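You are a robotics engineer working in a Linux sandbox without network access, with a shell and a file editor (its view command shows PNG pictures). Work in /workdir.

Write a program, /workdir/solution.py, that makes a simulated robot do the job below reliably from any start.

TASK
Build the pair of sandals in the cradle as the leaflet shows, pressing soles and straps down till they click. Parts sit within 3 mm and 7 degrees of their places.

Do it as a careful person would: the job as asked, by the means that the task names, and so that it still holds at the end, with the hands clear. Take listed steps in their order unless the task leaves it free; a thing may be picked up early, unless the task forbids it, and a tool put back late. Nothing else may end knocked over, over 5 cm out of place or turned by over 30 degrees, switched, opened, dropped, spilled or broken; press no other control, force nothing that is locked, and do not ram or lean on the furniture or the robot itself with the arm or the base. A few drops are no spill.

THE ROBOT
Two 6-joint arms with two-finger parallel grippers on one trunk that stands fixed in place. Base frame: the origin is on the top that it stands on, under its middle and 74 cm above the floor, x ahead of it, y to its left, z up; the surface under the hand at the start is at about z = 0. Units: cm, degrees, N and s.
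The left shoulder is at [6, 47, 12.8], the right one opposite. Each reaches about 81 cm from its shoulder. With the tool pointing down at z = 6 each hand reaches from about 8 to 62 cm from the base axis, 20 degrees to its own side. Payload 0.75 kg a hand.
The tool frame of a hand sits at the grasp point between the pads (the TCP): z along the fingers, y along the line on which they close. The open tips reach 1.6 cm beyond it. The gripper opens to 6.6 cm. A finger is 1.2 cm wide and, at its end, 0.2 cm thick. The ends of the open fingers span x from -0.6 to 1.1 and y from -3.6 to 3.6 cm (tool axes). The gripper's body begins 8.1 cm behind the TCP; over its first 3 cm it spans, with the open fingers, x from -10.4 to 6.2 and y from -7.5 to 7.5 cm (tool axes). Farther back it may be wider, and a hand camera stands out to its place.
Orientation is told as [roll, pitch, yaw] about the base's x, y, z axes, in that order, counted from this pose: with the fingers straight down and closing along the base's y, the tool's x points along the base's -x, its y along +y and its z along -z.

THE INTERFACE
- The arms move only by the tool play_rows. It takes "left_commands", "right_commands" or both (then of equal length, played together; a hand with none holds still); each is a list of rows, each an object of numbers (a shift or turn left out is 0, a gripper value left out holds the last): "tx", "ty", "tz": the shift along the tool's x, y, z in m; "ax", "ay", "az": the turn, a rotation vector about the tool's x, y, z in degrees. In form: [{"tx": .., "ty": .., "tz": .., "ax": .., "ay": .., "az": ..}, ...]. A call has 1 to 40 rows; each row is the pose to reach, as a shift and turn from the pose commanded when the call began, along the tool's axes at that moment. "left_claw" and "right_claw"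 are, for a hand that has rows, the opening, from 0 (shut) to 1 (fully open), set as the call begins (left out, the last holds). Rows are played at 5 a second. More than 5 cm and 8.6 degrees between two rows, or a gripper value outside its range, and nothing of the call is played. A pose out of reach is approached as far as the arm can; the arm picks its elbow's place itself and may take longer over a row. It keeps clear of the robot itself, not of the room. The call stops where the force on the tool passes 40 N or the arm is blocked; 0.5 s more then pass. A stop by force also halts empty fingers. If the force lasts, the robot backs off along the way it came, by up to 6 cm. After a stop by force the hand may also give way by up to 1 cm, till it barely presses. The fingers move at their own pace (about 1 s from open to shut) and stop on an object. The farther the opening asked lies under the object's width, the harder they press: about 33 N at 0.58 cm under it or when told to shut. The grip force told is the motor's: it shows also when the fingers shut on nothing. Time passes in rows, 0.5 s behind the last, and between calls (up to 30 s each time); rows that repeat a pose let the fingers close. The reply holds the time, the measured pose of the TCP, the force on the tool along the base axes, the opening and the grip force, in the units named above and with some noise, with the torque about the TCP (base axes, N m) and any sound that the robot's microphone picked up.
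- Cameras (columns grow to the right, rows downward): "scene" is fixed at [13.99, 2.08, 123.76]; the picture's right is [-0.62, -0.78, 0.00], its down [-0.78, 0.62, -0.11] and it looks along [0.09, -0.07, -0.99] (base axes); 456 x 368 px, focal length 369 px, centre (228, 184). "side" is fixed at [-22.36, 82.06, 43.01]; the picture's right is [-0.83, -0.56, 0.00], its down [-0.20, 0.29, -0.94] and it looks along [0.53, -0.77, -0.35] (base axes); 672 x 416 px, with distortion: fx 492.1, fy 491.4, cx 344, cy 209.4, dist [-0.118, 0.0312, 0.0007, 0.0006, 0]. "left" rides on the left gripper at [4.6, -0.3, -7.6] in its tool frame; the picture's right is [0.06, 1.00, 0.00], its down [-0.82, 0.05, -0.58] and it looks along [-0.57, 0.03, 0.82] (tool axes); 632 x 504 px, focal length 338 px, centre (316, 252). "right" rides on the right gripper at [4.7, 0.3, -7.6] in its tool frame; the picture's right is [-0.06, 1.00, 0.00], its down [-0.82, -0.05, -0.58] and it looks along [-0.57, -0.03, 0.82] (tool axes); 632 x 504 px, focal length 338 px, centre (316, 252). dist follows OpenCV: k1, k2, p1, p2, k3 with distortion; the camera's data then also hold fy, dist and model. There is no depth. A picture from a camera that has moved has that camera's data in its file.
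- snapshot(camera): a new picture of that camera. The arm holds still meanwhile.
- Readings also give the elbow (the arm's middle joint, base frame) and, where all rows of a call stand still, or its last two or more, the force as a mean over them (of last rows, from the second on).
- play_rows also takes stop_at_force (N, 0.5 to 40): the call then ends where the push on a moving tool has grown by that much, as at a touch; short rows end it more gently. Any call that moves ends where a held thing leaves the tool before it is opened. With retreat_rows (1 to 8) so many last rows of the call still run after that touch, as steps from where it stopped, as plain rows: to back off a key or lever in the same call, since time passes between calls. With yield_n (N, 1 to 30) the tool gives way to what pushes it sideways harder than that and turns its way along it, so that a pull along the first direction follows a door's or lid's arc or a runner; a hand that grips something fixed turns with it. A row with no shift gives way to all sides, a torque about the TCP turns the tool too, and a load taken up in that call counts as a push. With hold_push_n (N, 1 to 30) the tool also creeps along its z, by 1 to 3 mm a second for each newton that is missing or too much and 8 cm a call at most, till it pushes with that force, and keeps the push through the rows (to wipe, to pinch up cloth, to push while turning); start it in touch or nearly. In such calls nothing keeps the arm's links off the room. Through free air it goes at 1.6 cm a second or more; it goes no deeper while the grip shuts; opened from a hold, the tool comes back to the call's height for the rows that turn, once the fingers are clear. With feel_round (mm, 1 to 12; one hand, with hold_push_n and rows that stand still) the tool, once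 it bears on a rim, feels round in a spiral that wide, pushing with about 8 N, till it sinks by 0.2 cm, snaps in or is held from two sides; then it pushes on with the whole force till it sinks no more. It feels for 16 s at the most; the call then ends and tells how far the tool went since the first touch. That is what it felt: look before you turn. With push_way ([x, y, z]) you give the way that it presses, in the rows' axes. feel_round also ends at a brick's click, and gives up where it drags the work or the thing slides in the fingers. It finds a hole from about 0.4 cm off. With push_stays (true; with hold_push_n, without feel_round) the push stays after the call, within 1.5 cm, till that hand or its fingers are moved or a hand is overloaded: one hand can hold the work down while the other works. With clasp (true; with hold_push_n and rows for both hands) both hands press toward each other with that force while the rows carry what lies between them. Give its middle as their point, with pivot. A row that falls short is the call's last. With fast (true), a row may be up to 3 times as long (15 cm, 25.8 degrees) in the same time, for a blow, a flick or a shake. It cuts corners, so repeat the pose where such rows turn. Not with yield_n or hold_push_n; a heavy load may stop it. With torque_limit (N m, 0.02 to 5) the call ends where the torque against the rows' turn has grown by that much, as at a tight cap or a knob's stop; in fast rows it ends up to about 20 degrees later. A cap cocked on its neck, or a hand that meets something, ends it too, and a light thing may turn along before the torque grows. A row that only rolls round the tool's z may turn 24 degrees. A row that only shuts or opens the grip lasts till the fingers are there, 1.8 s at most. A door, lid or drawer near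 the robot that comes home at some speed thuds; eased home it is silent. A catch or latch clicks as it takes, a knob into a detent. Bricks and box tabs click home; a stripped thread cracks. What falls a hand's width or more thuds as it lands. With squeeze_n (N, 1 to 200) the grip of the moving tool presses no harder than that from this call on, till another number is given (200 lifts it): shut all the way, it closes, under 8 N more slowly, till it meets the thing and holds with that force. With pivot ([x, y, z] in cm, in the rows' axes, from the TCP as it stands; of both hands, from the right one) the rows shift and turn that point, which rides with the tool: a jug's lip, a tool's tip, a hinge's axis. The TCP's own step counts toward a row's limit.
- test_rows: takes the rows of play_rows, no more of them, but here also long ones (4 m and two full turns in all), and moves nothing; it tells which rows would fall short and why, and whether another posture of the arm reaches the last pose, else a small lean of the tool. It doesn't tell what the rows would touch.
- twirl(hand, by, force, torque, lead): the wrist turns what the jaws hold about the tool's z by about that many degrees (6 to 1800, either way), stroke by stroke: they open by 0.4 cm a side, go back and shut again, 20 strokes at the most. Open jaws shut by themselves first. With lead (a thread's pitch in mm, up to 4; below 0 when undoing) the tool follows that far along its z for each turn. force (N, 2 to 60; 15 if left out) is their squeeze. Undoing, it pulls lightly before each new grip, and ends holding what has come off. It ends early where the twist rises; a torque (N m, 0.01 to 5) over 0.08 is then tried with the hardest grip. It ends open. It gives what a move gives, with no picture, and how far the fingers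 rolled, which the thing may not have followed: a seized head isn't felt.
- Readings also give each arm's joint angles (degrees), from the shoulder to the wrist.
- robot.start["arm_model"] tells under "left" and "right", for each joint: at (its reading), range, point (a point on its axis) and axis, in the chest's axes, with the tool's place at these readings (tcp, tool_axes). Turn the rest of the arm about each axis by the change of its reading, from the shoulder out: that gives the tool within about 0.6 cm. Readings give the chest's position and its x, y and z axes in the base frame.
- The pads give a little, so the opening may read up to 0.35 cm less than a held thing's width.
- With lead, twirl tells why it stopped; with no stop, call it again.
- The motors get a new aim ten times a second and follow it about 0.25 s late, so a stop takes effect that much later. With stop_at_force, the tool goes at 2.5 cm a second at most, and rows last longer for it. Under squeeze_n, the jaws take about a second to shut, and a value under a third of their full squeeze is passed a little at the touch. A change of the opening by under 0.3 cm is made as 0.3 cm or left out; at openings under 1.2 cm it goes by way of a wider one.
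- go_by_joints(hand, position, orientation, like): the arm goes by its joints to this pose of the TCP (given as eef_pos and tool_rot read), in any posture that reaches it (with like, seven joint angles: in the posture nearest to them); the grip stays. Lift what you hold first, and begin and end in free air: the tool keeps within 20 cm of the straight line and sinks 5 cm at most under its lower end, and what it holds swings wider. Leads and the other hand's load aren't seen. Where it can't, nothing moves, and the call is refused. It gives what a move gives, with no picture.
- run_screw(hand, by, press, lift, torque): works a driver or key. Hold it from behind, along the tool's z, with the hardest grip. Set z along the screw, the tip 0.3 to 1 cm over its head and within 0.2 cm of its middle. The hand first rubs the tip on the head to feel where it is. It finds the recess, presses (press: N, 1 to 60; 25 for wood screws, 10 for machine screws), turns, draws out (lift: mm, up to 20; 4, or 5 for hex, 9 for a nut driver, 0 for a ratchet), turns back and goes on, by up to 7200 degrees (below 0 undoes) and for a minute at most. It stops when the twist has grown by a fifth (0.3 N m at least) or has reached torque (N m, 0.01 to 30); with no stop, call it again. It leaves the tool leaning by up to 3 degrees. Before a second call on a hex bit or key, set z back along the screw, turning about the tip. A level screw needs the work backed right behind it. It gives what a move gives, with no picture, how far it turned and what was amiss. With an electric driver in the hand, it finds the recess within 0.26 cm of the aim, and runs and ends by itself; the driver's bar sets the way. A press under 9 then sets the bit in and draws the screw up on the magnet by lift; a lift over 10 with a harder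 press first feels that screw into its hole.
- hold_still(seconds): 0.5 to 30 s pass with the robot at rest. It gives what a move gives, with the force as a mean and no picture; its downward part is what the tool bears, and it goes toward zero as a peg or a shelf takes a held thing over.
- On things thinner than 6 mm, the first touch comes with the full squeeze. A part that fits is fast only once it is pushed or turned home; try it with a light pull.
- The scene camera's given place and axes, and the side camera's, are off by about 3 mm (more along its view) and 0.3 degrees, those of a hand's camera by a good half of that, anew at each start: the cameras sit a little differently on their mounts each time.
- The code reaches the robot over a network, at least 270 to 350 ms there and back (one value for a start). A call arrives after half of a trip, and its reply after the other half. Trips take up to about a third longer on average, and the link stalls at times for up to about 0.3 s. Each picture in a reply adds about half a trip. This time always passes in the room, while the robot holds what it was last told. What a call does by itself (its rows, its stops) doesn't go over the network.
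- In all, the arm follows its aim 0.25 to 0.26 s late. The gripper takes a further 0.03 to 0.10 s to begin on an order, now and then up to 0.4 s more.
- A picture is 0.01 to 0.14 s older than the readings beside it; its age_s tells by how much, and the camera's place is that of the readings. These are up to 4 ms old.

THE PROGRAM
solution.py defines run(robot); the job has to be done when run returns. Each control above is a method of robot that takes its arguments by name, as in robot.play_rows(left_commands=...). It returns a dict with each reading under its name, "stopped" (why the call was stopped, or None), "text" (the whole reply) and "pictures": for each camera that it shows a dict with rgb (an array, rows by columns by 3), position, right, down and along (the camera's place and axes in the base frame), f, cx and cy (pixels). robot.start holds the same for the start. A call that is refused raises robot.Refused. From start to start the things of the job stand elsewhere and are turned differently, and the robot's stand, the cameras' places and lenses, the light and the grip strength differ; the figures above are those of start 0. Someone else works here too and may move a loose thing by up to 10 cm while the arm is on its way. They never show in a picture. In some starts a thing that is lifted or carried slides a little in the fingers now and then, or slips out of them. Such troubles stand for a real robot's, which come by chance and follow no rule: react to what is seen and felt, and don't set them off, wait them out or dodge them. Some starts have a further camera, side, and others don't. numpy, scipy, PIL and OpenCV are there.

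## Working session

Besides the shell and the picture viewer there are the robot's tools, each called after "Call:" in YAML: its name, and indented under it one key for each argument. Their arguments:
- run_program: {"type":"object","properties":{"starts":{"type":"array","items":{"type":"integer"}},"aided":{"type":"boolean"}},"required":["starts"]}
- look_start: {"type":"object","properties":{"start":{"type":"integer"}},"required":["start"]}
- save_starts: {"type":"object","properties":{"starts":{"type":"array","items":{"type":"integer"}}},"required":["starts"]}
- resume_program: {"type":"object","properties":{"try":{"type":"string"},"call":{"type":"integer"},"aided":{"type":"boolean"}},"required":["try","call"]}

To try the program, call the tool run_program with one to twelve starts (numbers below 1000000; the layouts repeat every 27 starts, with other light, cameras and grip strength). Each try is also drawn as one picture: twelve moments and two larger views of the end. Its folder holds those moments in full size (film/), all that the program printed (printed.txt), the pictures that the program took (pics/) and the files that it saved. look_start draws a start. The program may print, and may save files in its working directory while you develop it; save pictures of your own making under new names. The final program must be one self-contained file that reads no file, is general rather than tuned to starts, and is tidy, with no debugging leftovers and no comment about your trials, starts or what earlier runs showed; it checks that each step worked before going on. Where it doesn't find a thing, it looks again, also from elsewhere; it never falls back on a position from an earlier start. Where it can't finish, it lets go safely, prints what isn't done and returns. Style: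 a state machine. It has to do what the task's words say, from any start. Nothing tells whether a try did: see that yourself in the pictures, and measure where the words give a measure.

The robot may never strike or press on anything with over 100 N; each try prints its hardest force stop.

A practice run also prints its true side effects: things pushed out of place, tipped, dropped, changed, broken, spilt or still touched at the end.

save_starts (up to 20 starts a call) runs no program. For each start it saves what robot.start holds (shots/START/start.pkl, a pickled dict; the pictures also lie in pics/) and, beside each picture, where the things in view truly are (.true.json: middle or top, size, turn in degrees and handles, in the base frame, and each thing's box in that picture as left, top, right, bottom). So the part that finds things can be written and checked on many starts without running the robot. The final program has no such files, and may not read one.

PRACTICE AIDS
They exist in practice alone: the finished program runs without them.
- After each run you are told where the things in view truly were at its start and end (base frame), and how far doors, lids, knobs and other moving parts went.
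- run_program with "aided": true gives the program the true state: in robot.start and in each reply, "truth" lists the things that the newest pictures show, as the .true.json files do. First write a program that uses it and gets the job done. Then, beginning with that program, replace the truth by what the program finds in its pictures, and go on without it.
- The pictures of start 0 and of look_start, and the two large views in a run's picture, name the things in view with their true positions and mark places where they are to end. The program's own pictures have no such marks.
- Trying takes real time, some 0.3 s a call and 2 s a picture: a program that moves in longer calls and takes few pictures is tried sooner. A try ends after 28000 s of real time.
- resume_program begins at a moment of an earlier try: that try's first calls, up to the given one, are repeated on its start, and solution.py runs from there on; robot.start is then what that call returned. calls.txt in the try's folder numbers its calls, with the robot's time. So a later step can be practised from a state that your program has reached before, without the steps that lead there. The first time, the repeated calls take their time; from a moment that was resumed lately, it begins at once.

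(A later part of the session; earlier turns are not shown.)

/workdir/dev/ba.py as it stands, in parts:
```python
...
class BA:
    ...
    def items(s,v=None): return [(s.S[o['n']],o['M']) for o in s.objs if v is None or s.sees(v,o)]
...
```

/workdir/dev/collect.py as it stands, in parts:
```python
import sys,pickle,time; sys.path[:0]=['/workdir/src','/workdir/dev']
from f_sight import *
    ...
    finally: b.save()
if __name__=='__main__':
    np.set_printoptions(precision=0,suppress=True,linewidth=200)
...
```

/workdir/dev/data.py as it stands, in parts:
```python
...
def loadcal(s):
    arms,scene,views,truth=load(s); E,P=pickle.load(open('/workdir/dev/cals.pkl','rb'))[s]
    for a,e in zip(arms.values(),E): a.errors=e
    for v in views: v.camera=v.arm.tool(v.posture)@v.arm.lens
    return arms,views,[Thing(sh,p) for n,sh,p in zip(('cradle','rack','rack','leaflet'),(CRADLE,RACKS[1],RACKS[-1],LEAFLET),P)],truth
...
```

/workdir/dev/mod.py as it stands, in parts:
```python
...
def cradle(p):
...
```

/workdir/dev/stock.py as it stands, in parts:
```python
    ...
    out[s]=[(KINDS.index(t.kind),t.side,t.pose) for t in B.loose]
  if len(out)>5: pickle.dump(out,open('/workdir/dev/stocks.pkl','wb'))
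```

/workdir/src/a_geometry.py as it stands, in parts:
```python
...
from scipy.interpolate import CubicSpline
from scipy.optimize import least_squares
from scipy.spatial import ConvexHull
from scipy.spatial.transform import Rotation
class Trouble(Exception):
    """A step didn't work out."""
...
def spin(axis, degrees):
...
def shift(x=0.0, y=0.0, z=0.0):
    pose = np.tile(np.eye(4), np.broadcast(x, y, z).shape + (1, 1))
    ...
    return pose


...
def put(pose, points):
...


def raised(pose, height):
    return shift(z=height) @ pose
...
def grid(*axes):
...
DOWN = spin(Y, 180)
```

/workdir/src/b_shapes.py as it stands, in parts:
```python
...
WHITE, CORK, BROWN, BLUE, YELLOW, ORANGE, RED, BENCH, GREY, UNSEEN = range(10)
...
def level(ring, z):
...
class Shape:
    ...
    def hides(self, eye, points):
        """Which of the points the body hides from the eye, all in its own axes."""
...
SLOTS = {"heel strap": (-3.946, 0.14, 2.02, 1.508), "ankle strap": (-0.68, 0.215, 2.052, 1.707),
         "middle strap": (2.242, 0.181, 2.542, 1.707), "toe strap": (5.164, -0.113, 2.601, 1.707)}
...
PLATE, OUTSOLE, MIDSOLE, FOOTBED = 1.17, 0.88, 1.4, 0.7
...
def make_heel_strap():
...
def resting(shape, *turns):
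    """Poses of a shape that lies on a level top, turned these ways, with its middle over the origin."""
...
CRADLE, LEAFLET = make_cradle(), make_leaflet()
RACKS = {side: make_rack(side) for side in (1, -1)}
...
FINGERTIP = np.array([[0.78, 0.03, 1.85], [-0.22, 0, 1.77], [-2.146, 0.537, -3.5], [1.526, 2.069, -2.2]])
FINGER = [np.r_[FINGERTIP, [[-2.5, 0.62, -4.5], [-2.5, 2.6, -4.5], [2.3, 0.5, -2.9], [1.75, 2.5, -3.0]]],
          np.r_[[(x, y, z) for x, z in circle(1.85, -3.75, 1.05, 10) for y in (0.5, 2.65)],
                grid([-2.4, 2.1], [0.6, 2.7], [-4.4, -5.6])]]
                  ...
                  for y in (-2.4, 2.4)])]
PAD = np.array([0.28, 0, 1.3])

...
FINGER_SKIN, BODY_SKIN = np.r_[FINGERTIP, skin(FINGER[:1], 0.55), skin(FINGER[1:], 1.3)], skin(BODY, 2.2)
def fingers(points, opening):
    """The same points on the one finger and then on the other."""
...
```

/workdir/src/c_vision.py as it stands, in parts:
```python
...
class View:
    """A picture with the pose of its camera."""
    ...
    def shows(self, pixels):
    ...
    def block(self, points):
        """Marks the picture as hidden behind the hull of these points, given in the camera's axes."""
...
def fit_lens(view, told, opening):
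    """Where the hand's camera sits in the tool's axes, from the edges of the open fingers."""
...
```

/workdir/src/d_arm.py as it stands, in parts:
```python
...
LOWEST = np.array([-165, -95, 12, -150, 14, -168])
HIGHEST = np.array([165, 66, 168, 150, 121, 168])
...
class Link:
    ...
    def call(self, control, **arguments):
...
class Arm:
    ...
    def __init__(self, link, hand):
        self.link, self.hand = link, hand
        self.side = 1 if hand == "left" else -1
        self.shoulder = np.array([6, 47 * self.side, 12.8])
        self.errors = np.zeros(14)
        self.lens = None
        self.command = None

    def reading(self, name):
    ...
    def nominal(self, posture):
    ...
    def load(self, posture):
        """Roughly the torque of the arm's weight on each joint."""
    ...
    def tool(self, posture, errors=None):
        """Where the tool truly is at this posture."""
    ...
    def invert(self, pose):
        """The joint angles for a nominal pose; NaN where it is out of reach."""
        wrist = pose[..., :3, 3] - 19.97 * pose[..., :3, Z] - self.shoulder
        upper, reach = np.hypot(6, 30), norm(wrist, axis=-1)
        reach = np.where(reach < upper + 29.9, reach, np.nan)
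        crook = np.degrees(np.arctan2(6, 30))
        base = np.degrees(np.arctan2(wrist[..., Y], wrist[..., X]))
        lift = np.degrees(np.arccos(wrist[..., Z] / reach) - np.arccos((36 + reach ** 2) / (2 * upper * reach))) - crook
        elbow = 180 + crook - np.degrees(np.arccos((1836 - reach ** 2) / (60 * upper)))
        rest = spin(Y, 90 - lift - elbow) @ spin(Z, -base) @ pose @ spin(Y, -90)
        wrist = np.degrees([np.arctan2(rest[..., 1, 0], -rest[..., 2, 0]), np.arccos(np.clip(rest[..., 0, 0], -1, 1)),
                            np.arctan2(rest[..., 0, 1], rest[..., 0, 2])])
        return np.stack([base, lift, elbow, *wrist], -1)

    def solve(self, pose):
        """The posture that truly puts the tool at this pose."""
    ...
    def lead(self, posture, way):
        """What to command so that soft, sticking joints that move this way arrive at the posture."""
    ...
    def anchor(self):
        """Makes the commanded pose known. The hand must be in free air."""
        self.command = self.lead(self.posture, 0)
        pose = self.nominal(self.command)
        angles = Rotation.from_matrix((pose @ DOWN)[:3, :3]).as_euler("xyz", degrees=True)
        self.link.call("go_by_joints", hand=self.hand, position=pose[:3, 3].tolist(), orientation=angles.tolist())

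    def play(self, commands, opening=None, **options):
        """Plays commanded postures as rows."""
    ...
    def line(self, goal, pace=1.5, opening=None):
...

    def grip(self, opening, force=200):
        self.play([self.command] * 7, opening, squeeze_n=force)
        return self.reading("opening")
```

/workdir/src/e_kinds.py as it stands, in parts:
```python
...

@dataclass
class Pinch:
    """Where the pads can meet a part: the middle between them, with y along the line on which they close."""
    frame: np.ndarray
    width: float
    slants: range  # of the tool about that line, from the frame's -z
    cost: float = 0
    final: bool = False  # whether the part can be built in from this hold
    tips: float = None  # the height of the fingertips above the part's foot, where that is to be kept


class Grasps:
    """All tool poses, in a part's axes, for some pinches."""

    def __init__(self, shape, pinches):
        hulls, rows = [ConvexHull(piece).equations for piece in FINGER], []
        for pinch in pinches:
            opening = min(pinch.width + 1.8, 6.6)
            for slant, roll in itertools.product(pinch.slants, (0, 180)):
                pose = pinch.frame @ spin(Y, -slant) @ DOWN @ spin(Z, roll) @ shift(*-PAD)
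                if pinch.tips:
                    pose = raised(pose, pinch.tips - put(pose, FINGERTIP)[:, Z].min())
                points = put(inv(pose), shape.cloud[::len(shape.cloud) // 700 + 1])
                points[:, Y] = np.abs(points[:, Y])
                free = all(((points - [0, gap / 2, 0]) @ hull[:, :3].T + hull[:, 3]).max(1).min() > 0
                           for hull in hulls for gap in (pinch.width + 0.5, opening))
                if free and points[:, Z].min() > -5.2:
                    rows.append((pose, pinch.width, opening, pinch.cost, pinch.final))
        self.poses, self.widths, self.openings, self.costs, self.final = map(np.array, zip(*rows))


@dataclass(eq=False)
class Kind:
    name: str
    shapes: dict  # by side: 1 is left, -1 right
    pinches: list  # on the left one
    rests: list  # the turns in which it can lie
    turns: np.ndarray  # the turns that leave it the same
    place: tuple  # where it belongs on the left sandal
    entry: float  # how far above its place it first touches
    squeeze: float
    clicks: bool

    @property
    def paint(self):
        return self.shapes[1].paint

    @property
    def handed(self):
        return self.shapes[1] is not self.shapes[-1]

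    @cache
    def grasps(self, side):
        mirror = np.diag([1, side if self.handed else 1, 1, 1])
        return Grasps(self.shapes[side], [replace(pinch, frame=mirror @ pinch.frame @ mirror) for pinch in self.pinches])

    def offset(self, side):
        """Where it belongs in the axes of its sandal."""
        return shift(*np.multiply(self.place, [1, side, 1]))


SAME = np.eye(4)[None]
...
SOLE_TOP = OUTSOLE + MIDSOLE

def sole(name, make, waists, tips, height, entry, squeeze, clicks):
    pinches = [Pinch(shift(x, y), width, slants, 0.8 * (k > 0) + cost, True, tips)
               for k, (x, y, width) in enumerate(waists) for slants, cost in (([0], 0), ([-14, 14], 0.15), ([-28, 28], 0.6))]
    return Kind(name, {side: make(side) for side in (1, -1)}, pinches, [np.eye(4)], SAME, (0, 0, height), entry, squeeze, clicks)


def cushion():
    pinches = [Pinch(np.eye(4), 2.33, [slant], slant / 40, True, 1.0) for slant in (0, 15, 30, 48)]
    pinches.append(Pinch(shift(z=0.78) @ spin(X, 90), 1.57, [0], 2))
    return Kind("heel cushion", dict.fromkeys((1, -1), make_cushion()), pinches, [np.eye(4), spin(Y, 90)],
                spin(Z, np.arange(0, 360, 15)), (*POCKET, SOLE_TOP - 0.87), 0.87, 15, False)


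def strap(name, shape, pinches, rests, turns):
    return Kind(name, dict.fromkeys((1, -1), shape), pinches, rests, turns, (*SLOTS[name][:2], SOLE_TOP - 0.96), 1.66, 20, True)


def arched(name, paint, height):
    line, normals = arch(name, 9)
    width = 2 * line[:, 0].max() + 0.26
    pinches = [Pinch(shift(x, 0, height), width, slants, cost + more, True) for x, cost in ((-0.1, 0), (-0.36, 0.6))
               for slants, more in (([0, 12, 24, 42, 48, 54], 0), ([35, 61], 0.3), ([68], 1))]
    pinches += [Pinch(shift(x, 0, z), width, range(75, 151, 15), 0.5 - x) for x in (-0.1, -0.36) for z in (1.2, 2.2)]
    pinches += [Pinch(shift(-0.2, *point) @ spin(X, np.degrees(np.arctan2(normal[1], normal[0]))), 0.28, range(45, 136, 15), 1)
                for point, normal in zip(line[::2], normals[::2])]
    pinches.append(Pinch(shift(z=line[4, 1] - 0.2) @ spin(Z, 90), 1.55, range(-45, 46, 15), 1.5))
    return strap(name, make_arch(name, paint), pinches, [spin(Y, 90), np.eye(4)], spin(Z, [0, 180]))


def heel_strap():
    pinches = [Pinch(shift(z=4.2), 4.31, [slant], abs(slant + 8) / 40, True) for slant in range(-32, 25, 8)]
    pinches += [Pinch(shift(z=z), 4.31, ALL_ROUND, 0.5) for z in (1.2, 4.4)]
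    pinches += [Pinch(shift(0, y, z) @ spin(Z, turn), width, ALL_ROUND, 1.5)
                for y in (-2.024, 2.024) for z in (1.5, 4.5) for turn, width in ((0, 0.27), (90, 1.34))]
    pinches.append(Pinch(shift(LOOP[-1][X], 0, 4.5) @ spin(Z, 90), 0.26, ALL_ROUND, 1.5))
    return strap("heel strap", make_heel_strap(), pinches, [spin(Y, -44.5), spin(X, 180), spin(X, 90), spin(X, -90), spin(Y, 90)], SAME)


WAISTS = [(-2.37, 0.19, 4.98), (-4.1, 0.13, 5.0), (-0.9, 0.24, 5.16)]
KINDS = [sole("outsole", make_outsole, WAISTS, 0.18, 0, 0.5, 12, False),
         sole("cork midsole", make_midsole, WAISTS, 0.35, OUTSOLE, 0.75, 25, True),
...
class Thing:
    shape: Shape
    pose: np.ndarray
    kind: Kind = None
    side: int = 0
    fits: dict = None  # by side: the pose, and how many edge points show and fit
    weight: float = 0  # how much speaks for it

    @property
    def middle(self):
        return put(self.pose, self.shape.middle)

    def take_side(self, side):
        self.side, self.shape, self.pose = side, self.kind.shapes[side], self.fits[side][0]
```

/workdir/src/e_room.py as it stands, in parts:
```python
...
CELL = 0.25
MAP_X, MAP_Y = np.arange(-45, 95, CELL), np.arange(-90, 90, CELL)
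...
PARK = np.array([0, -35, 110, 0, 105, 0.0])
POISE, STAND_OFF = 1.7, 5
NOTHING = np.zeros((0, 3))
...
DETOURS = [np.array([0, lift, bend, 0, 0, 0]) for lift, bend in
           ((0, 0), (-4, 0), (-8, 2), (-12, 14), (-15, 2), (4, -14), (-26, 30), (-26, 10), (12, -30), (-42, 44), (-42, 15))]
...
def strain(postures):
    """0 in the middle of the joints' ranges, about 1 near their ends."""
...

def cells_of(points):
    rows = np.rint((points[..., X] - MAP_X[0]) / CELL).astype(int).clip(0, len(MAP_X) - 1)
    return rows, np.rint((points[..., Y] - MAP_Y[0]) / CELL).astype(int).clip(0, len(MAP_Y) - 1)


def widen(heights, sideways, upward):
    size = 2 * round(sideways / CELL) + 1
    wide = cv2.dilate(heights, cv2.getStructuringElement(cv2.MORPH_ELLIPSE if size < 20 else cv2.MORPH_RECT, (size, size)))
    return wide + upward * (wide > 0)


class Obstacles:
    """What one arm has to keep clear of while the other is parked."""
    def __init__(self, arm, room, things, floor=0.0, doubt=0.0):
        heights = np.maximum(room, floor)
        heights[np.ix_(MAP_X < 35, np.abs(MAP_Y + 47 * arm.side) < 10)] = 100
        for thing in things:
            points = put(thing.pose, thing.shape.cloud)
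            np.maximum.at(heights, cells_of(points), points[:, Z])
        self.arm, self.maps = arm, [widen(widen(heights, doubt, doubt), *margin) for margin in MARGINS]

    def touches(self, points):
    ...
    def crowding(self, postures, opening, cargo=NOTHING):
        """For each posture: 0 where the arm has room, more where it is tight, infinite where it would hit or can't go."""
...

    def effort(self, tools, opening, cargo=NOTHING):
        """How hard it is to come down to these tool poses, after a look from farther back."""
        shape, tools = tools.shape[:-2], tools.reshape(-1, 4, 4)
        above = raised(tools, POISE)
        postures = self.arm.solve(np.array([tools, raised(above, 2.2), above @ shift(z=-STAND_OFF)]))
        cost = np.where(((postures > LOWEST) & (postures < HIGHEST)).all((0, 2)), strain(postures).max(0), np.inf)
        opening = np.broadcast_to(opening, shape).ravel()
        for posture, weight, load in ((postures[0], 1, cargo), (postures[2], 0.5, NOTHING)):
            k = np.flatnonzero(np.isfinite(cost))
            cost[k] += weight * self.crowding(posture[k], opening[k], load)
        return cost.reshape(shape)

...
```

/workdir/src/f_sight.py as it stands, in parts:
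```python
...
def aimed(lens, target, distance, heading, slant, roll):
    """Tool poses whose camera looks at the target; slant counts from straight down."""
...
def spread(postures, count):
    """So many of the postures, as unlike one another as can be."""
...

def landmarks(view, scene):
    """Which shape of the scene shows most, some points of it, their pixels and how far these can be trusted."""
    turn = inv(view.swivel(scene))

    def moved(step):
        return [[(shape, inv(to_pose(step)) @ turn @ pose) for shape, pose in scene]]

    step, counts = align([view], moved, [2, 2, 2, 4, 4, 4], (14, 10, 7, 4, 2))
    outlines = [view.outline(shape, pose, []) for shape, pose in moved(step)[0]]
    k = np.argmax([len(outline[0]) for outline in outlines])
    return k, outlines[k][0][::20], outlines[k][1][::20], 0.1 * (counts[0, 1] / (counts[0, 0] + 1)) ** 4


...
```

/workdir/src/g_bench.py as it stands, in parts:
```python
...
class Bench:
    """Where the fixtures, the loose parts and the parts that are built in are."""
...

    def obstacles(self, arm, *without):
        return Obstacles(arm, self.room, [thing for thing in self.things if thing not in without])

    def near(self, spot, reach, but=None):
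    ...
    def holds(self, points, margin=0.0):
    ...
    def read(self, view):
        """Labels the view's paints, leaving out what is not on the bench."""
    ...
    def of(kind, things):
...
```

```bash
cd /workdir && cp -r src /tmp/src_backup1 && python3 - <<'E'
import re
def sub(path, old, new, count=1):
    s=open(path).read(); assert old in s, (path, old); open(path,'w').write(s.replace(old,new,count))
sub('src/a_geometry.py','from scipy.optimize import least_squares\n','')
# arm
sub('src/d_arm.py','reach = np.where(reach < upper + 29.9, reach, np.nan)','reach = np.where((reach > 5) & (reach < upper + 29.9), reach, np.nan)')
sub('src/d_arm.py','''        self.link.call("go_by_joints", hand=self.hand, position=pose[:3, 3].tolist(), orientation=angles.tolist())
''','''        self.link.call("go_by_joints", hand=self.hand, position=pose[:3, 3].tolist(), orientation=angles.tolist(),
                       like=list(self.reading("joint angles")))
''')
sub('src/d_arm.py','''        self.lens = None
''','')
sub('src/d_arm.py','''    def grip(self, opening, force=200):''','''    def relax(self):
        """Stops pushing."""
        self.play([self.lead(self.posture, 0)] * 2)

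    def grip(self, opening, force=200):''')
# kinds
s=open('src/e_kinds.py').read()
a=s.index('class Grasps:'); b=s.index('@dataclass(eq=False)\nclass Kind')
s=s[:a]+'''@dataclass
class Grasp:
    """A pose of the tool in a part's axes, with the opening that it comes with. The fields may be arrays of many."""
    pose: np.ndarray
    width: float
    opening: float
    cost: float
    final: bool

    def __getitem__(self, which):
        return Grasp(*(np.asarray(values)[which] for values in vars(self).values()))

    @property
    def release(self):
        return np.minimum(self.opening, self.width + 1.2)


def grasps_for(shape, pinches):
    hulls, rows = [ConvexHull(piece).equations for piece in FINGER], []
    for pinch in pinches:
        for slant, roll in itertools.product(pinch.slants, (0, 180)):
            pose = pinch.frame @ spin(Y, -slant) @ DOWN @ spin(Z, roll) @ shift(*-PAD)
            if pinch.tips:
                pose = raised(pose, pinch.tips - put(pose, FINGERTIP)[:, Z].min())
            points = put(inv(pose), shape.cloud[::len(shape.cloud) // 700 + 1])
            points[:, Y] = np.abs(points[:, Y])
            inside = [((points - [0, pinch.width / 2 + 0.25, 0]) @ hull[:, :3].T + hull[:, 3]).max(1) < 0 for hull in hulls]
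            if not np.any(inside) and points[:, Z].min() > -5.2:
                rows += [(pose, pinch.width, min(pinch.width + room, 6.6), pinch.cost + cost, pinch.final)
                         for room, cost in ((1.8, 0), (0.8, 1.2))]
    return Grasp(*map(np.array, zip(*rows)))


'''+s[b:]
s=s.replace('''    squeeze: float
    clicks: bool
''','''    squeeze: float
    presses: list  # the points on which to press it till it clicks
    soft: bool = False
''')
s=s.replace('return Grasps(self.shapes[side], [','return grasps_for(self.shapes[side], [')
a=s.index('def sole('); b=s.index('def cushion')
s=s[:a]+'''def sole(name, make, waists, tips, height, entry, squeeze, top=None, soft=True):
    pinches = [Pinch(shift(x, y), width, slants, 0.8 * (k > 0) + cost + 10 * more, True, tips + more)
               for k, (x, y, width) in enumerate(waists) for more in (0, 0.2)
               for slants, cost in (([0], 0), ([-14, 14], 0.15), ([-28, 28], 0.6))]
    return Kind(name, {side: make(side) for side in (1, -1)}, pinches, [np.eye(4)], SAME, (0, 0, height), entry, squeeze,
                [(x, 0.1, top) for x in (0.7, 3.7, -2.4) if top], soft)


'''+s[b:]
s=s.replace('0.87, 15, False)','0.87, 15, [])')
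s=s.replace('''def strap(name, shape, pinches, rests, turns):
    return Kind(name, dict.fromkeys((1, -1), shape), pinches, rests, turns, (*SLOTS[name][:2], SOLE_TOP - 0.96), 1.66, 20, True)''',
'''def strap(name, shape, pinches, rests, turns, presses):
    place = (*SLOTS[name][:2], SOLE_TOP - 0.96)
    return Kind(name, dict.fromkeys((1, -1), shape), pinches, rests, turns, place, 0.96 + FOOTBED, 20, presses)''')
s=s.replace('[spin(Y, 90), np.eye(4)], spin(Z, [0, 180]))','[spin(Y, 90), np.eye(4)], spin(Z, [0, 180]),\n                 [(0, 0, line[4, 1] + 0.14)])')
s=s.replace('''    return strap("heel strap", make_heel_strap(), pinches, [spin(Y, -44.5), spin(X, 180), spin(X, 90), spin(X, -90), spin(Y, 90)], SAME)''',
'''    rests = [spin(Y, -44.5), spin(X, 180), spin(X, 90), spin(X, -90), spin(Y, 90)]
    return strap("heel strap", make_heel_strap(), pinches, rests, SAME, [(0, y, 5.15) for y in (-2.024, 2.024)])''')
a=s.index('KINDS = ['); b=s.index('@dataclass(eq=False)\nclass Thing')
s=s[:a]+'''NOTCHES = [(-2.37, 0.19, 4.88), (-0.68, 0.215, 3.61), (-3.95, 0.14, 3.55)]
# In the order of the leaflet.
KINDS = [sole("outsole", make_outsole, WAISTS, 0.18, 0, 0.5, 12),
         sole("cork midsole", make_midsole, WAISTS, 0.35, OUTSOLE, 0.75, 25, MIDSOLE, soft=False),
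         cushion(),
         sole("footbed", make_footbed, NOTCHES, 0.15, SOLE_TOP, 0.7, 13, FOOTBED),
         arched("toe strap", YELLOW, 2.65), arched("middle strap", ORANGE, 2.9), arched("ankle strap", RED, 3.35), heel_strap()]


'''+s[b:]
s=s.replace('''    weight: float = 0  # how much speaks for it
''','''    weight: float = 0  # how much speaks for it
    moves: int = 0  # how often it was laid aside

    @property
    def cloud(self):
        return put(self.pose, self.shape.cloud)
''')
open('src/e_kinds.py','w').write(s)
# room
sub('src/e_room.py','''def widen(''','''def height_map(points, extreme=np.maximum, empty=0):
    heights = np.full((len(MAP_X), len(MAP_Y)), empty, "f4")
    extreme.at(heights, cells_of(points), points[:, Z].astype("f4"))
    return heights


def widen(''')
sub('src/e_room.py','''        heights = np.maximum(room, floor)
        heights[np.ix_(MAP_X < 35, np.abs(MAP_Y + 47 * arm.side) < 10)] = 100
        for thing in things:
            points = put(thing.pose, thing.shape.cloud)
            np.maximum.at(heights, cells_of(points), points[:, Z])
''','''        heights = np.maximum(room, height_map(np.concatenate([NOTHING, *(thing.cloud for thing in things)]), empty=floor))
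        heights[np.ix_(MAP_X < 35, np.abs(MAP_Y + 47 * arm.side) < 10)] = 100
''')
sub('src/e_room.py','POISE, STAND_OFF = 1.7, 5','POISE, HOVER, STAND_OFF = 1.7, 3.9, 5')
s=open('src/e_room.py').read()
a=s.index('    def effort(')
s=s[:a]+'''    def effort(self, tools, opening):
        """How hard it is to come down to these tool poses, after a look from farther back."""
        shape, tools = tools.shape[:-2], tools.reshape(-1, 4, 4)
        postures = self.arm.solve(np.array([tools, raised(tools, HOVER), stand_off(tools)]))
        cost = np.where(((postures > LOWEST) & (postures < HIGHEST)).all((0, 2)), strain(postures).max(0), np.inf)
        opening = np.broadcast_to(opening, shape).ravel()
        for posture, weight in ((postures[0], 1), (postures[2], 0.5)):
            k = np.flatnonzero(np.isfinite(cost))
            cost[k] += weight * self.crowding(posture[k], opening[k])
        return cost.reshape(shape)

    def route(self, start, goal, opening, cargo=NOTHING):
        """Postures that lead from start to goal, as low and as directly as there is room for."""
        pairs = sorted(np.ndindex(len(DETOURS), len(DETOURS)), key=lambda pair: sum(pair) + max(pair))
        ways = [[start + DETOURS[i], goal + DETOURS[j]] for i, j in pairs]
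        dice = np.random.default_rng(0)
        for _ in range(400):
            first, middle, last = dice.choice(DETOURS[1:], 3)
            between = start + (goal - start) * dice.random(6) + middle + dice.normal(0, [15, 6, 10, 10, 10, 20])
            ways.append([start + first, between, goal + last])
        best, chosen = np.inf, None
        for rank, way in enumerate(ways):
            if best <= 0.05 * rank or rank > len(pairs) and best < 40:
                break
            stops = [start, *np.clip(way, LOWEST + 1, HIGHEST - 1), goal]
            path = np.concatenate([np.linspace(a, b, int(np.abs((b - a) * [1, 1, 0.8, 0.4, 0.4, 0.25]).max() / 1.2) + 2)[1:]
                                   for a, b in zip(stops, stops[1:])])
            costs = self.crowding(path, opening, cargo)
            at_start, at_goal = ((np.cumsum(np.isfinite(some)) == 0) & (np.arange(len(path)) < 4) for some in (costs, costs[::-1]))
            cost = np.where(at_start | at_goal[::-1], 3, costs).sum() + 0.05 * rank
            if cost < best:
                best, chosen = cost, np.array(stops[1:])
        if chosen is None:
            raise Trouble(f"the {self.arm.hand} arm finds no free way")
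        return chosen
'''
s=s.replace('''def cells_of(''','''def stand_off(tool):
    return raised(tool, POISE) @ shift(z=-STAND_OFF)


def cells_of(''')
open('src/e_room.py','w').write(s)
# sight: the hand with its camera
sub('src/f_sight.py','''def landmarks(''','''class Hand(Arm):
    """An arm with its camera."""

    def __init__(self, link, hand):
        super().__init__(link, hand)
        self.told = self.lens = self.tint = self.sample = None

    def mount(self, picture):
        """Finds out how the camera sits, from a picture of the open fingers. Tells how well they fit."""
        self.sample = View(picture)
        self.told = inv(self.nominal(self.posture)) @ self.sample.camera
        self.lens, fit = fit_lens(self.sample, self.told, self.reading("opening"))
        self.mask(self.sample)
        return fit

    def mask(self, view):
        for piece in FINGER:
            for finger in np.split(put(inv(self.lens), fingers(piece, self.reading("opening"))), 2):
                if finger[:, Z].min() > 0.5:
                    view.block(finger)

    def look(self):
        view = View(self.link.call("snapshot", camera=self.hand)["pictures"][self.hand])
        view.arm, view.posture = self, self.invert(view.camera @ inv(self.told))
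        if np.isnan(view.posture).any():
            view.posture = self.posture
        view.camera = self.tool(view.posture) @ self.lens
        self.mask(view)
        return view

    def close_views(self, thing, count, obstacles):
        """Postures, as unlike as can be, from which the camera looks at a thing."""
        ways = grid([22, 32], np.arange(-180, 180, 30), [0, 18, 36], np.arange(-90, 91, 45))
        postures = self.solve(aimed(self.lens, thing.pose[:3, 3], *ways.T))
        postures = postures[(postures[:, 4] > 35) & (np.abs(postures[:, [3, 5]]) < [80, 140]).all(1)]
        postures = postures[obstacles.crowding(postures, 6.6) == 0]
        return spread(postures, count) if len(postures) else []

    def wide_views(self, spots, obstacles, leaflet, height):
        """Postures from which the camera sees each spot twice, as far as it can."""
        out, heading, slant, roll = grid(np.arange(14, 55, 8), np.arange(-110, 111, 12), [0, 20], [-40, 0, 40]).T
        postures = self.solve(shift(*self.shoulder[:2], height) @ spin(Z, heading) @ shift(out) @ spin(Y, slant) @ spin(Z, roll) @ DOWN)
        postures = postures[obstacles.crowding(postures, 6.6) == 0]
        cameras, back = self.tool(postures) @ self.lens, inv(leaflet.pose)
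        ahead = put(inv(cameras), spots)
        pixels = self.sample.pixels(ahead)
        seen = self.sample.shows(pixels) & (np.abs(pixels - self.sample.centre) < [270, 215]).all(-1) & (norm(ahead, axis=-1) < 48)
        for camera, shown in zip(cameras, seen):
            shown[shown] = ~LEAFLET.hides(put(back, camera[:3, 3]), put(back, spots[shown]))
        chosen, times = [], np.zeros(len(spots), int)
        while True:
            gains = seen @ np.array([1, 0.4, 0])[times.clip(0, 2)]
            for k in chosen:
                gains[norm(cameras[:, :3, 3] - cameras[k, :3, 3], axis=1) < 7] = 0
            if gains.max(initial=0) < 3:
                return postures[chosen]
            chosen.append(gains.argmax())
            times += seen[chosen[-1]]


def landmarks(''')
E
cat > src/h_plan.py <<'E'
from g_bench import *
# ------------------------------------------------------------------ planning

OUT_OF_REACH = 20


@dataclass
class Move:
    """One arm takes one part to a pose: into the sandal of a side, or aside to be built in there later."""
    cost: float
    arm: Hand
    part: Thing
    grasp: Grasp
    target: np.ndarray
    side: int
    builds: bool


def cheapest(moves):
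    return min((move for move in moves if move and move.cost < np.inf), key=lambda move: move.cost, default=None)


def grounded(part):
    """The part's pose, with the foot on the bench where it was seen about there."""
    lowest = put(part.pose, part.shape.corners)[:, Z].min()
    return raised(part.pose, -lowest) if lowest < 0.35 else part.pose


def letting_go(grasps):
    return replace(grasps, opening=grasps.release)


class Descents:
    """The grasps with which a hand can come straight down on a part that lies in one attitude, pads about level."""

    def __init__(self, part, pose, grasps):
        tools = pose @ part.kind.turns[:, None] @ grasps.pose
        lean = np.abs(tools[..., Z, Y])
        turn, k = np.nonzero((lean < 0.6) & (tools[..., Z, Z] < -0.3))
        points = put(tools[turn, k], fingers(FINGER_SKIN, grasps.opening[k]))
        free = ~(points[..., Z] < height_map(put(pose, part.shape.cloud), empty=-9)[cells_of(points)]).any(-1)
        self.size, self.turn, self.k = lean.shape, turn[free], k[free]
        self.tools, self.openings = part.kind.turns[self.turn] @ grasps.pose[self.k], grasps.opening[self.k]
        self.costs = 4 * lean[self.turn, self.k] + grasps.cost[self.k]

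    def efforts(self, obstacles, poses):
        """How hard it is to hold the part in these poses: by pose, by the part's turn and by grasp."""
        efforts = np.full((len(poses), *self.size), np.inf)
        efforts[:, self.turn, self.k] = obstacles.effort(poses[:, None] @ self.tools, self.openings) + self.costs
        return efforts


class Planner:
    """Finds moves for one part that is meant for the sandal of a side, leaving some other parts out of account."""

    def __init__(self, bench, arms, part, side, without=()):
        self.bench, self.part, self.kind, self.side = bench, part, part.kind, side
        self.obstacles = {arm: bench.obstacles(arm, part, *without) for arm in arms}
        self.grasps = self.kind.grasps(part.side)

    def takes(self):
        """For each arm, the grasps with which it can take the part where it lies, the best first."""
        pose, takes = grounded(self.part), {}
        descents = Descents(self.part, pose, self.grasps)
        for arm, obstacles in self.obstacles.items():
            efforts = descents.efforts(obstacles, pose[None])[0]
            grasps = replace(self.grasps, pose=self.kind.turns[efforts.argmin(0)] @ self.grasps.pose, cost=efforts.min(0))
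            if np.isfinite(grasps.cost).any():
                takes[arm] = grasps[grasps.cost.argsort()[:np.isfinite(grasps.cost).sum()]]
        return takes

    def seatings(self, arm, grasps, leeway=0.0):
        """By turn and grasp: how hard it is to build the part in."""
        goal = raised(self.bench.goal(self.kind, self.side), leeway)
        descents = Descents(self.part, goal, replace(letting_go(grasps), cost=np.where(grasps.final, 0, np.inf)))
        return 1.5 * descents.efforts(self.obstacles[arm], goal[None])[0] + grasps.cost

    def build_in(self, takes, leeway=0.0):
        moves = []
        for arm, grasps in takes.items():
            costs = self.seatings(arm, grasps, leeway)
            turn, k = np.unravel_index(costs.argmin(), costs.shape)
            target = self.bench.goal(self.kind, self.side) @ self.kind.turns[turn]
            moves.append(Move(costs.min(), arm, self.part, grasps[k], target, self.side, True))
        return cheapest(moves)

    def free_spots(self, taken):
        """Places on the bench with room for the part, the handiest first, and their costs."""
        room = cv2.distanceTransform((~taken).astype(np.uint8), cv2.DIST_L2, 5) * CELL
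        spots = level(grid(np.arange(4, 70, 3.0), np.arange(-66, 67, 3.0)), 0)
        spots = spots[self.bench.holds(spots, -8) & (room[cells_of(spots)] > 3)]
        costs = (0.03 * norm(spots - self.part.middle, axis=1) + 0.03 * norm(spots - self.bench.cradle.middle, axis=1)
                 - 0.2 * room[cells_of(spots)].clip(0, 8))
        return zip(spots[costs.argsort()], np.sort(costs) - costs.min(initial=np.inf))

    def lay_aside(self, takes, leeway=0.0, clear_of=()):
        """A move to a free place from which the part can best be built in."""
        best, shape = None, self.part.shape
        taken = np.all([obstacles.maps[-1] > 0 for obstacles in self.obstacles.values()], 0)
        for thing in clear_of:
            taken |= widen(height_map(thing.cloud), 4, 0) > 0
        spots, cloud = list(self.free_spots(taken)), shape.cloud[::len(shape.cloud) // 200 + 1]
        finals = self.grasps[self.grasps.final & (self.grasps.cost < 1.2)]
        seatings = {arm: self.seatings(arm, finals).min(0) for arm in self.obstacles}
        for rank, rest in enumerate(resting(shape, *self.kind.rests[:2]) if takes else []):
            agains = {arm: Descents(self.part, rest, replace(finals, cost=costs)[np.isfinite(costs)]) for arm, costs in seatings.items()}
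            leaves = {arm: Descents(self.part, rest, letting_go(grasps[:60])) for arm, grasps in takes.items()}
            for tried, (spot, detour) in enumerate(spots[:150]):
                if best and (best.cost < 3 * rank + detour + 3 or tried > 40 and best.cost < OUT_OF_REACH):
                    break
                poses = shift(*spot) @ spin(Z, np.arange(0, 360, 20)) @ rest
                poses = poses[~taken[cells_of(put(poses, cloud))].any(-1)]
                onward = np.min([again.efforts(self.obstacles[arm], poses).min((1, 2), initial=OUT_OF_REACH)
                                 for arm, again in agains.items()], 0)
                poses, onward = poses[onward.argsort()[:8]], np.sort(onward)[:8]
                for arm, leave in leaves.items() if len(poses) else ():
                    costs = leave.efforts(self.obstacles[arm], raised(poses, leeway)) + onward[:, None, None] + detour + 3 * rank
                    i, turn, k = np.unravel_index(costs.argmin(), costs.shape)
                    target = poses[i] @ self.kind.turns[turn]
                    best = cheapest([best, Move(costs.min(), arm, self.part, takes[arm][k], target, self.side, False)])
        return best

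    def best(self, takes):
        """Builds the part in, or first lays it aside where that is much easier."""
        direct = self.build_in(takes)
        if direct and direct.cost < 5.5:
            return direct
        aside = self.lay_aside(takes)
        return cheapest([direct, aside and replace(aside, cost=aside.cost + 1.5 + 3 * self.part.moves)])


def next_move(bench, arms, part, builds=True, waiting=()):
    """The next move toward building a part in, or only toward getting it out of the way of those that are waiting."""
    side, waiting = bench.side_for(part), (*waiting, part)
    goal = Thing(part.shape, bench.goal(part.kind, side))
    above = bench.over(part, 0.35) + (bench.over(goal, 50) if builds else [])
    if len(waiting) > 4:
        return None
    for other in above:
        if other not in waiting:
            return next_move(bench, arms, other, False, waiting)

    def plan(*without):
        planner = Planner(bench, arms, part, side, without)
        return planner.best(planner.takes()) if builds else planner.lay_aside(planner.takes(), clear_of=waiting[:-1])

    move = plan()
    if move and (move.cost < OUT_OF_REACH or not builds):
        return move
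    neighbours = [other for other in bench.loose if other not in waiting
                  and (other in bench.near(part.middle, 11) or builds and other in bench.near(goal.middle, 11))]
    eased = plan(*neighbours) if neighbours else None
    if eased and (not move or eased.cost < OUT_OF_REACH):
        gains = [(cheapest([plan(other)]) or replace(eased, cost=99)).cost + 0.1 * norm(other.middle - part.middle) for other in neighbours]
        for k in np.argsort(gains):
            if clearing := next_move(bench, arms, neighbours[k], False, waiting):
                return clearing
    return move


def plan_press(bench, arms, point, likely):
    """The arm and the tool's pose for pressing on a point of a sandal with the shut fingertips."""
    yaw, slant, heading = grid([-90, 90, -60, 60, -120, 120], [0, 12, 24], np.arange(0, 360, 45)).T
    tools = point @ spin(Z, heading) @ spin(Y, slant) @ spin(Z, yaw - heading) @ DOWN @ shift(*-TIP)
    costs = [bench.obstacles(arm).effort(raised(tools, 0.6), 0) + slant / 12 + np.abs(np.abs(yaw) - 90) / 60 + (arm is not likely)
             for arm in arms]
    if np.isinf(costs).all():
        raise Trouble("no hand can press there")
    i, k = np.unravel_index(np.argmin(costs), np.shape(costs))
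    return arms[i], tools[k]
E
python3 - <<'E'
def sub(path, old, new, count=1):
    s=open(path).read(); assert old in s, (path, old); open(path,'w').write(s.replace(old,new,count))
import os; os.chdir('/workdir')
sub('src/b_shapes.py','PAD = np.array([0.28, 0, 1.3])','PAD, TIP = np.array([0.28, 0, 1.3]), np.array([0.28, 0, 1.8])')
sub('src/g_bench.py','''    def obstacles(self, arm, *without):
        return Obstacles(arm, self.room, [thing for thing in self.things if thing not in without])
''','''    def side_for(self, part):
        """The sandal that a loose part is best built into."""
        done = [other.side for other in self.of(part.kind, self.built)]
        twins = [other for other in self.of(part.kind, self.loose) if other is not part]
        if part.kind.handed or done:
            return -done[0] if done else part.side
        return 1 if part.middle[Y] > (twins[0] if twins else self.cradle).middle[Y] else -1

    def obstacles(self, arm, *without, floor=0):
        return Obstacles(arm, self.room, [thing for thing in self.things if thing not in without], floor)

    def over(self, thing, depth):
        """The loose parts that lie over a thing, or no more than this depth below its top."""
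        top = height_map(thing.cloud, empty=np.inf * -1)
        return [part for part in self.loose if part is not thing and norm(part.middle - thing.middle) < 18
                and (np.abs(height_map(part.cloud, np.minimum, np.inf) - top - 50 + depth) < 50).sum() > 2]
''')
E
cat > dev/plan.py <<'E'
import sys; sys.path.insert(0,'/workdir/dev'); sys.path.insert(0,'/workdir/src')
import pickle,time
from h_plan import *
np.set_printoptions(precision=0,suppress=True,linewidth=220)
def bench_of(s):
    E,P=pickle.load(open('/workdir/dev/cals.pkl','rb'))[s]; arms=[Hand(None,'left'),Hand(None,'right')]
    for a,e in zip(arms,E): a.errors=e
    B=Bench([Thing(sh,p) for sh,p in zip((CRADLE,RACKS[1],RACKS[-1],LEAFLET),P)])
    B.loose=[Thing(KINDS[k].shapes[sd],p,KINDS[k],sd) for k,sd,p in pickle.load(open('/workdir/dev/stocks.pkl','rb'))[s]]
    return B,arms
def desc(m):
    if not m: return '-'
    g=m.grasp; q0,q1=m.arm.solve(np.array([m.part.pose@g.pose,m.target@g.pose])); z=g.pose[:3,2]
    f=lambda v:','.join(f'{x:.0f}' for x in v)
    return f"{m.part.kind.name[:8]:8}{m.side:2} at {f(m.part.middle)} c{m.cost:.1f} {m.arm.hand[0]} w{g.width:.1f}+{g.opening-g.width:.1f} b{np.degrees(np.arctan2(z[0],-z[2])):.0f} q {f(q0)} > {f(q1)} {'' if m.builds else 'ASIDE '+f(put(m.target,m.part.shape.middle))}"
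if __name__=='__main__':
  for s in eval(sys.argv[1]):
    B,arms=bench_of(s); print('start',s); n=0; T0=time.time()
    for kind in KINDS:
        while B.of(kind,B.loose):
            part=B.of(kind,B.loose)[0]; t0=time.time(); m=next_move(B,arms,part); n+=1
            if len(sys.argv)>2 or not m or m.cost>5.5 or not m.builds: print('  ',desc(m),round(time.time()-t0,1))
            if not m or part.moves>3: print('   FAIL',kind.name,part.middle); B.loose.remove(part); continue
            m.part.pose=m.target; m.part.moves+=1
            if m.builds: B.loose.remove(part); part.side=m.side; B.built.append(part)
    print('  moves',n,round(time.time()-T0))
E
time python3 dev/plan.py [3,5,1,8]
```

```text
start 3
   - 0.2
   FAIL outsole [46. -6.  1.]
   ankle st 1 at 26,32,1 c1.8 l w4.6+1.8 b90 q -45,-1,134,12,51,-18 > -55,12,116,1,49,108 ASIDE 28,18,1 0.2
   toe stra-1 at 22,-43,1 c2.0 r w0.3+1.8 b120 q -3,2,138,7,67,-10 > 79,3,138,-44,44,-62 ASIDE 22,-24,1 0.2
   heel str-1 at 57,-30,1 c2.5 r w4.3+1.8 b-45 q 15,42,66,1,73,100 > 43,14,114,1,53,-75 ASIDE 34,-24,1 0.2
  moves 19 2
start 5
   toe stra-1 at 23,-41,1 c2.0 r w5.5+1.1 b105 q -1,-7,145,21,58,7 > 35,9,124,21,52,63 ASIDE 28,-24,1 0.1
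   toe stra 1 at 60,30,1 c4.2 l w5.5+1.1 b90 q -17,50,50,1,80,35 > -22,49,52,1,79,-122 ASIDE 58,27,1 0.2
   middle s-1 at 44,-54,1 c4.4 r w5.3+1.3 b105 q -9,29,91,0,75,-9 > 47,20,106,-11,64,-46 ASIDE 34,-24,1 0.2
   middle s 1 at 47,-9,1 c4.1 r w5.3+1.3 b90 q 43,47,55,3,77,-121 > 39,14,114,3,52,-60 ASIDE 34,-24,1 0.2
   ankle st-1 at 47,2,1 c2.9 l w4.6+1.8 b75 q -49,54,44,8,68,-27 > -42,17,110,-17,45,70 ASIDE 34,18,1 0.1
  moves 21 2
start 1
   ankle st-1 at 25,-40,2 c2.4 r w0.3+1.8 b90 q 40,-7,143,-14,56,-34 > 46,11,119,-1,49,71 ASIDE 28,-24,1 0.2
   toe stra 1 at 29,50,1 c4.1 l w5.5+1.1 b105 q 14,4,130,-3,59,-17 > -58,25,99,15,67,40 ASIDE 31,18,1 0.2
   toe stra-1 at 23,-53,1 c4.2 r w5.5+1.1 b90 q -19,-11,148,1,45,0 > 34,-10,146,-1,43,-85 ASIDE 25,-36,1 0.1
   middle s 1 at 45,5,1 c4.8 l w0.3+1.8 b75 q -54,49,55,16,66,129 > -43,13,118,-15,42,-108 ASIDE 34,18,1 0.6
   middle s-1 at 59,-38,1 c4.1 r w5.3+1.3 b90 q 11,41,67,-2,71,27 > 13,43,64,-1,71,114 ASIDE 58,-36,1 0.1
   - 0.1
   FAIL heel strap [ 44. -59.   1.]
  moves 21 3
start 8
   heel str 1 at 34,44,1 c0.0 l w4.3+1.8 b-8 q 12,16,115,-27,78,-31 > -67,-2,141,55,41,68 ASIDE 28,24,1 0.2
   middle s-1 at 26,-34,1 c1.8 r w5.3+1.3 b54 q 38,19,116,-5,82,-3 > 41,22,110,25,77,35 ASIDE 22,-21,1 0.2
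   ankle st-1 at 35,-34,1 c2.3 r w4.6+1.8 b61 q 40,0,137,-36,39,-92 > 33,11,125,45,40,86 ASIDE 31,-18,1 0.2
   toe stra-1 at 25,-42,1 c4.4 r w5.5+1.1 b105 q -0,-6,143,16,56,43 > 17,-5,141,17,53,52 ASIDE 25,-36,1 0.2
   ankle st 1 at 24,50,1 c2.6 l w4.6+1.8 b105 q 11,-4,141,-2,57,-2 > -16,-3,140,-17,52,-45 ASIDE 25,36,1 0.1
   - 0.1
   FAIL heel strap [ 21. -53.   1.]
  moves 21 2
real	0m10.477s
user	0m10.502s
sys	0m0.238s
```

```bash
cd /workdir && python3 - <<'E'
def sub(path, old, new, count=1):
    s=open(path).read(); assert old in s, (path, old); open(path,'w').write(s.replace(old,new,count))
sub('src/g_bench.py','''        top = height_map(thing.cloud, empty=np.inf * -1)
        return [part for part in self.loose if part is not thing and norm(part.middle - thing.middle) < 18
                and (np.abs(height_map(part.cloud, np.minimum, np.inf) - top - 50 + depth) < 50).sum() > 2]
''','''        top = height_map(thing.cloud, empty=np.nan, extreme=np.fmax)
        return [part for part in self.loose if part is not thing and norm(part.middle - thing.middle) < 18
                and (height_map(part.cloud, empty=np.nan, extreme=np.fmin) > top - depth).sum() > 2]
''')
sub('src/e_room.py','def height_map(points, extreme=np.maximum, empty=0):','def height_map(points, empty=0, extreme=np.fmax):')
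sub('src/g_bench.py','empty=np.nan, extreme=np.fmax)','np.nan)')
sub('src/g_bench.py','empty=np.nan, extreme=np.fmin)','np.nan, np.fmin)')
E
cat > /tmp/d1.py <<'E'
import sys; sys.path.insert(0,'/workdir/dev')
from plan import *
np.set_printoptions(precision=2)
for s,k,at in ((3,0,(46,-6)),(1,7,(44,-59)),(8,7,(21,-53))):
    B,arms=bench_of(s); part=min(B.of(KINDS[k],B.loose),key=lambda t:norm(t.middle[:2]-at))
    if k==7: B.loose=[part]
    P=Planner(B,arms,part,-1); D=Descents(part,grounded(part),P.grasps); print(s,B.cradle.pose[:2,3],part.pose[:3],len(D.k),{a.hand:(len(g.cost),g.cost[:3],g.final.sum()) for a,g in P.takes().items()})
    if k==0:
        o=P.obstacles[arms[1]]; T=grounded(part)@D.tools; q=arms[1].solve(T)
        for i in range(0,len(T),7):
            tips=put(T[i],fingers(FINGER_SKIN,D.openings[i])); print(q[i],D.openings[i],o.touches(tips),o.touches(put(T[i],BODY_SKIN)),tips[:4,0],tips[:,0].min())
        print(B.cradle.cloud[:,0].max(),part.cloud[:,0].min())
    else:
        for rest in resting(part.shape,*part.kind.rests[:2]):
            print(len(Descents(part,rest,P.grasps[P.grasps.final]).k))
        print(P.lay_aside(P.takes()))
E
python3 /tmp/d1.py
```

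```text
3 [32.05 -2.93] [[ 0.02  1.    0.02 46.  ]
 [-1.    0.02 -0.   -6.24]
 [-0.   -0.02  1.    0.09]] 120 {}
[ 46.02  57.88  35.4    2.65  87.35 136.36] 6.6 [np.True_, np.True_, np.True_] [np.False_, np.False_, np.False_] [49.08 49.07 49.74 51.16] 39.84000866216672
[ 42.76  48.08  55.18  13.67  68.07 -50.36] 5.78 [np.True_, np.True_, np.True_] [np.False_, np.False_, np.False_] [42.85 42.86 42.4  40.91] 40.25367685151312
[ 38.87  42.13  69.89  29.87  53.6  -64.56] 6.6 [np.True_, np.True_, np.True_] [np.False_, np.False_, np.False_] [42.44 42.46 42.02 40.51] 39.88165855181838
[ 46.02  57.84  35.1    2.65  87.7  136.37] 5.78 [np.True_, np.True_, np.True_] [np.False_, np.False_, np.False_] [48.67 48.66 49.33 50.76] 40.253045032770636
[nan nan nan nan nan nan] 6.6 [np.True_, np.True_, np.True_] [np.False_, np.False_, np.False_] [49.08 49.08 49.72 51.14] 39.79766167516903
[ 38.87  41.97  69.77  29.78  53.84 -64.4 ] 5.78 [np.True_, np.True_, np.True_] [np.False_, np.False_, np.False_] [42.85 42.87 42.44 40.92] 40.294694922422295
[nan nan nan nan nan nan] 6.6 [np.True_, np.True_, np.True_] [np.False_, np.False_, np.False_] [42.46 42.47 41.98 40.51] 39.82163446868081
[nan nan nan nan nan nan] 5.8 [np.True_, np.True_, np.True_] [np.False_, np.False_, np.False_] [48.7  48.7  49.34 50.76] 40.21476005379102
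[nan nan nan nan nan nan] 6.6 [np.True_, np.True_, np.True_] [np.False_, np.False_, np.False_] [49.11 49.1  49.71 51.14] 39.767476730353174
[nan nan nan nan nan nan] 5.8 [np.True_, np.True_, np.True_] [np.False_, np.False_, np.False_] [42.87 42.87 42.38 40.91] 40.22467472680483
[nan nan nan nan nan nan] 6.6 [np.True_, np.True_, np.True_] [np.False_, np.False_, np.False_] [42.47 42.48 41.94 40.49] 39.78250886665305
[nan nan nan nan nan nan] 5.8 [np.True_, np.True_, np.True_] [np.False_, np.False_, np.False_] [48.71 48.71 49.31 50.74] 40.17051698847718
[ 41.18  44.53  62.39  14.37  65.07 127.11] 6.6 [np.True_, np.True_, np.True_] [np.False_, np.False_, np.False_] [49.06 49.05 49.73 51.17] 39.85588773398036
[nan nan nan nan nan nan] 5.96 [np.True_, np.True_, np.True_] [np.False_, np.False_, np.False_] [42.75 42.76 42.22 40.77] 40.062345063377634
[nan nan nan nan nan nan] 6.6 [np.True_, np.True_, np.True_] [np.False_, np.False_, np.False_] [42.44 42.44 41.87 40.43] 39.701645417974156
[ 41.18  44.4   62.25  14.34  65.35 127.18] 5.96 [np.True_, np.True_, np.True_] [np.False_, np.False_, np.False_] [48.74 48.73 49.42 50.85] 40.17895909226511
[ 37.14  39.62  75.03  31.26  52.35 112.07] 6.6 [np.True_, np.True_, np.True_] [np.False_, np.False_, np.False_] [49.07 49.05 49.74 51.2 ] 39.88632336535824
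[nan nan nan nan nan nan] 5.96 [np.True_, np.True_, np.True_] [np.False_, np.False_, np.False_] [42.76 42.76 42.19 40.76] 40.024716776258906
42.519515906008316 42.702123863365294
1 [31.94 -3.13] [[ -0.66  -0.33   0.67  41.47]
 [  0.23  -0.94  -0.23 -58.29]
 [  0.71   0.     0.7    0.59]] 246 {}
32
0
None
8 [27.15  2.14] [[  0.46   0.76  -0.45  23.2 ]
 [ -0.54   0.64   0.54 -55.07]
 [  0.7   -0.01   0.71   0.33]] 246 {}
32
0
None
```

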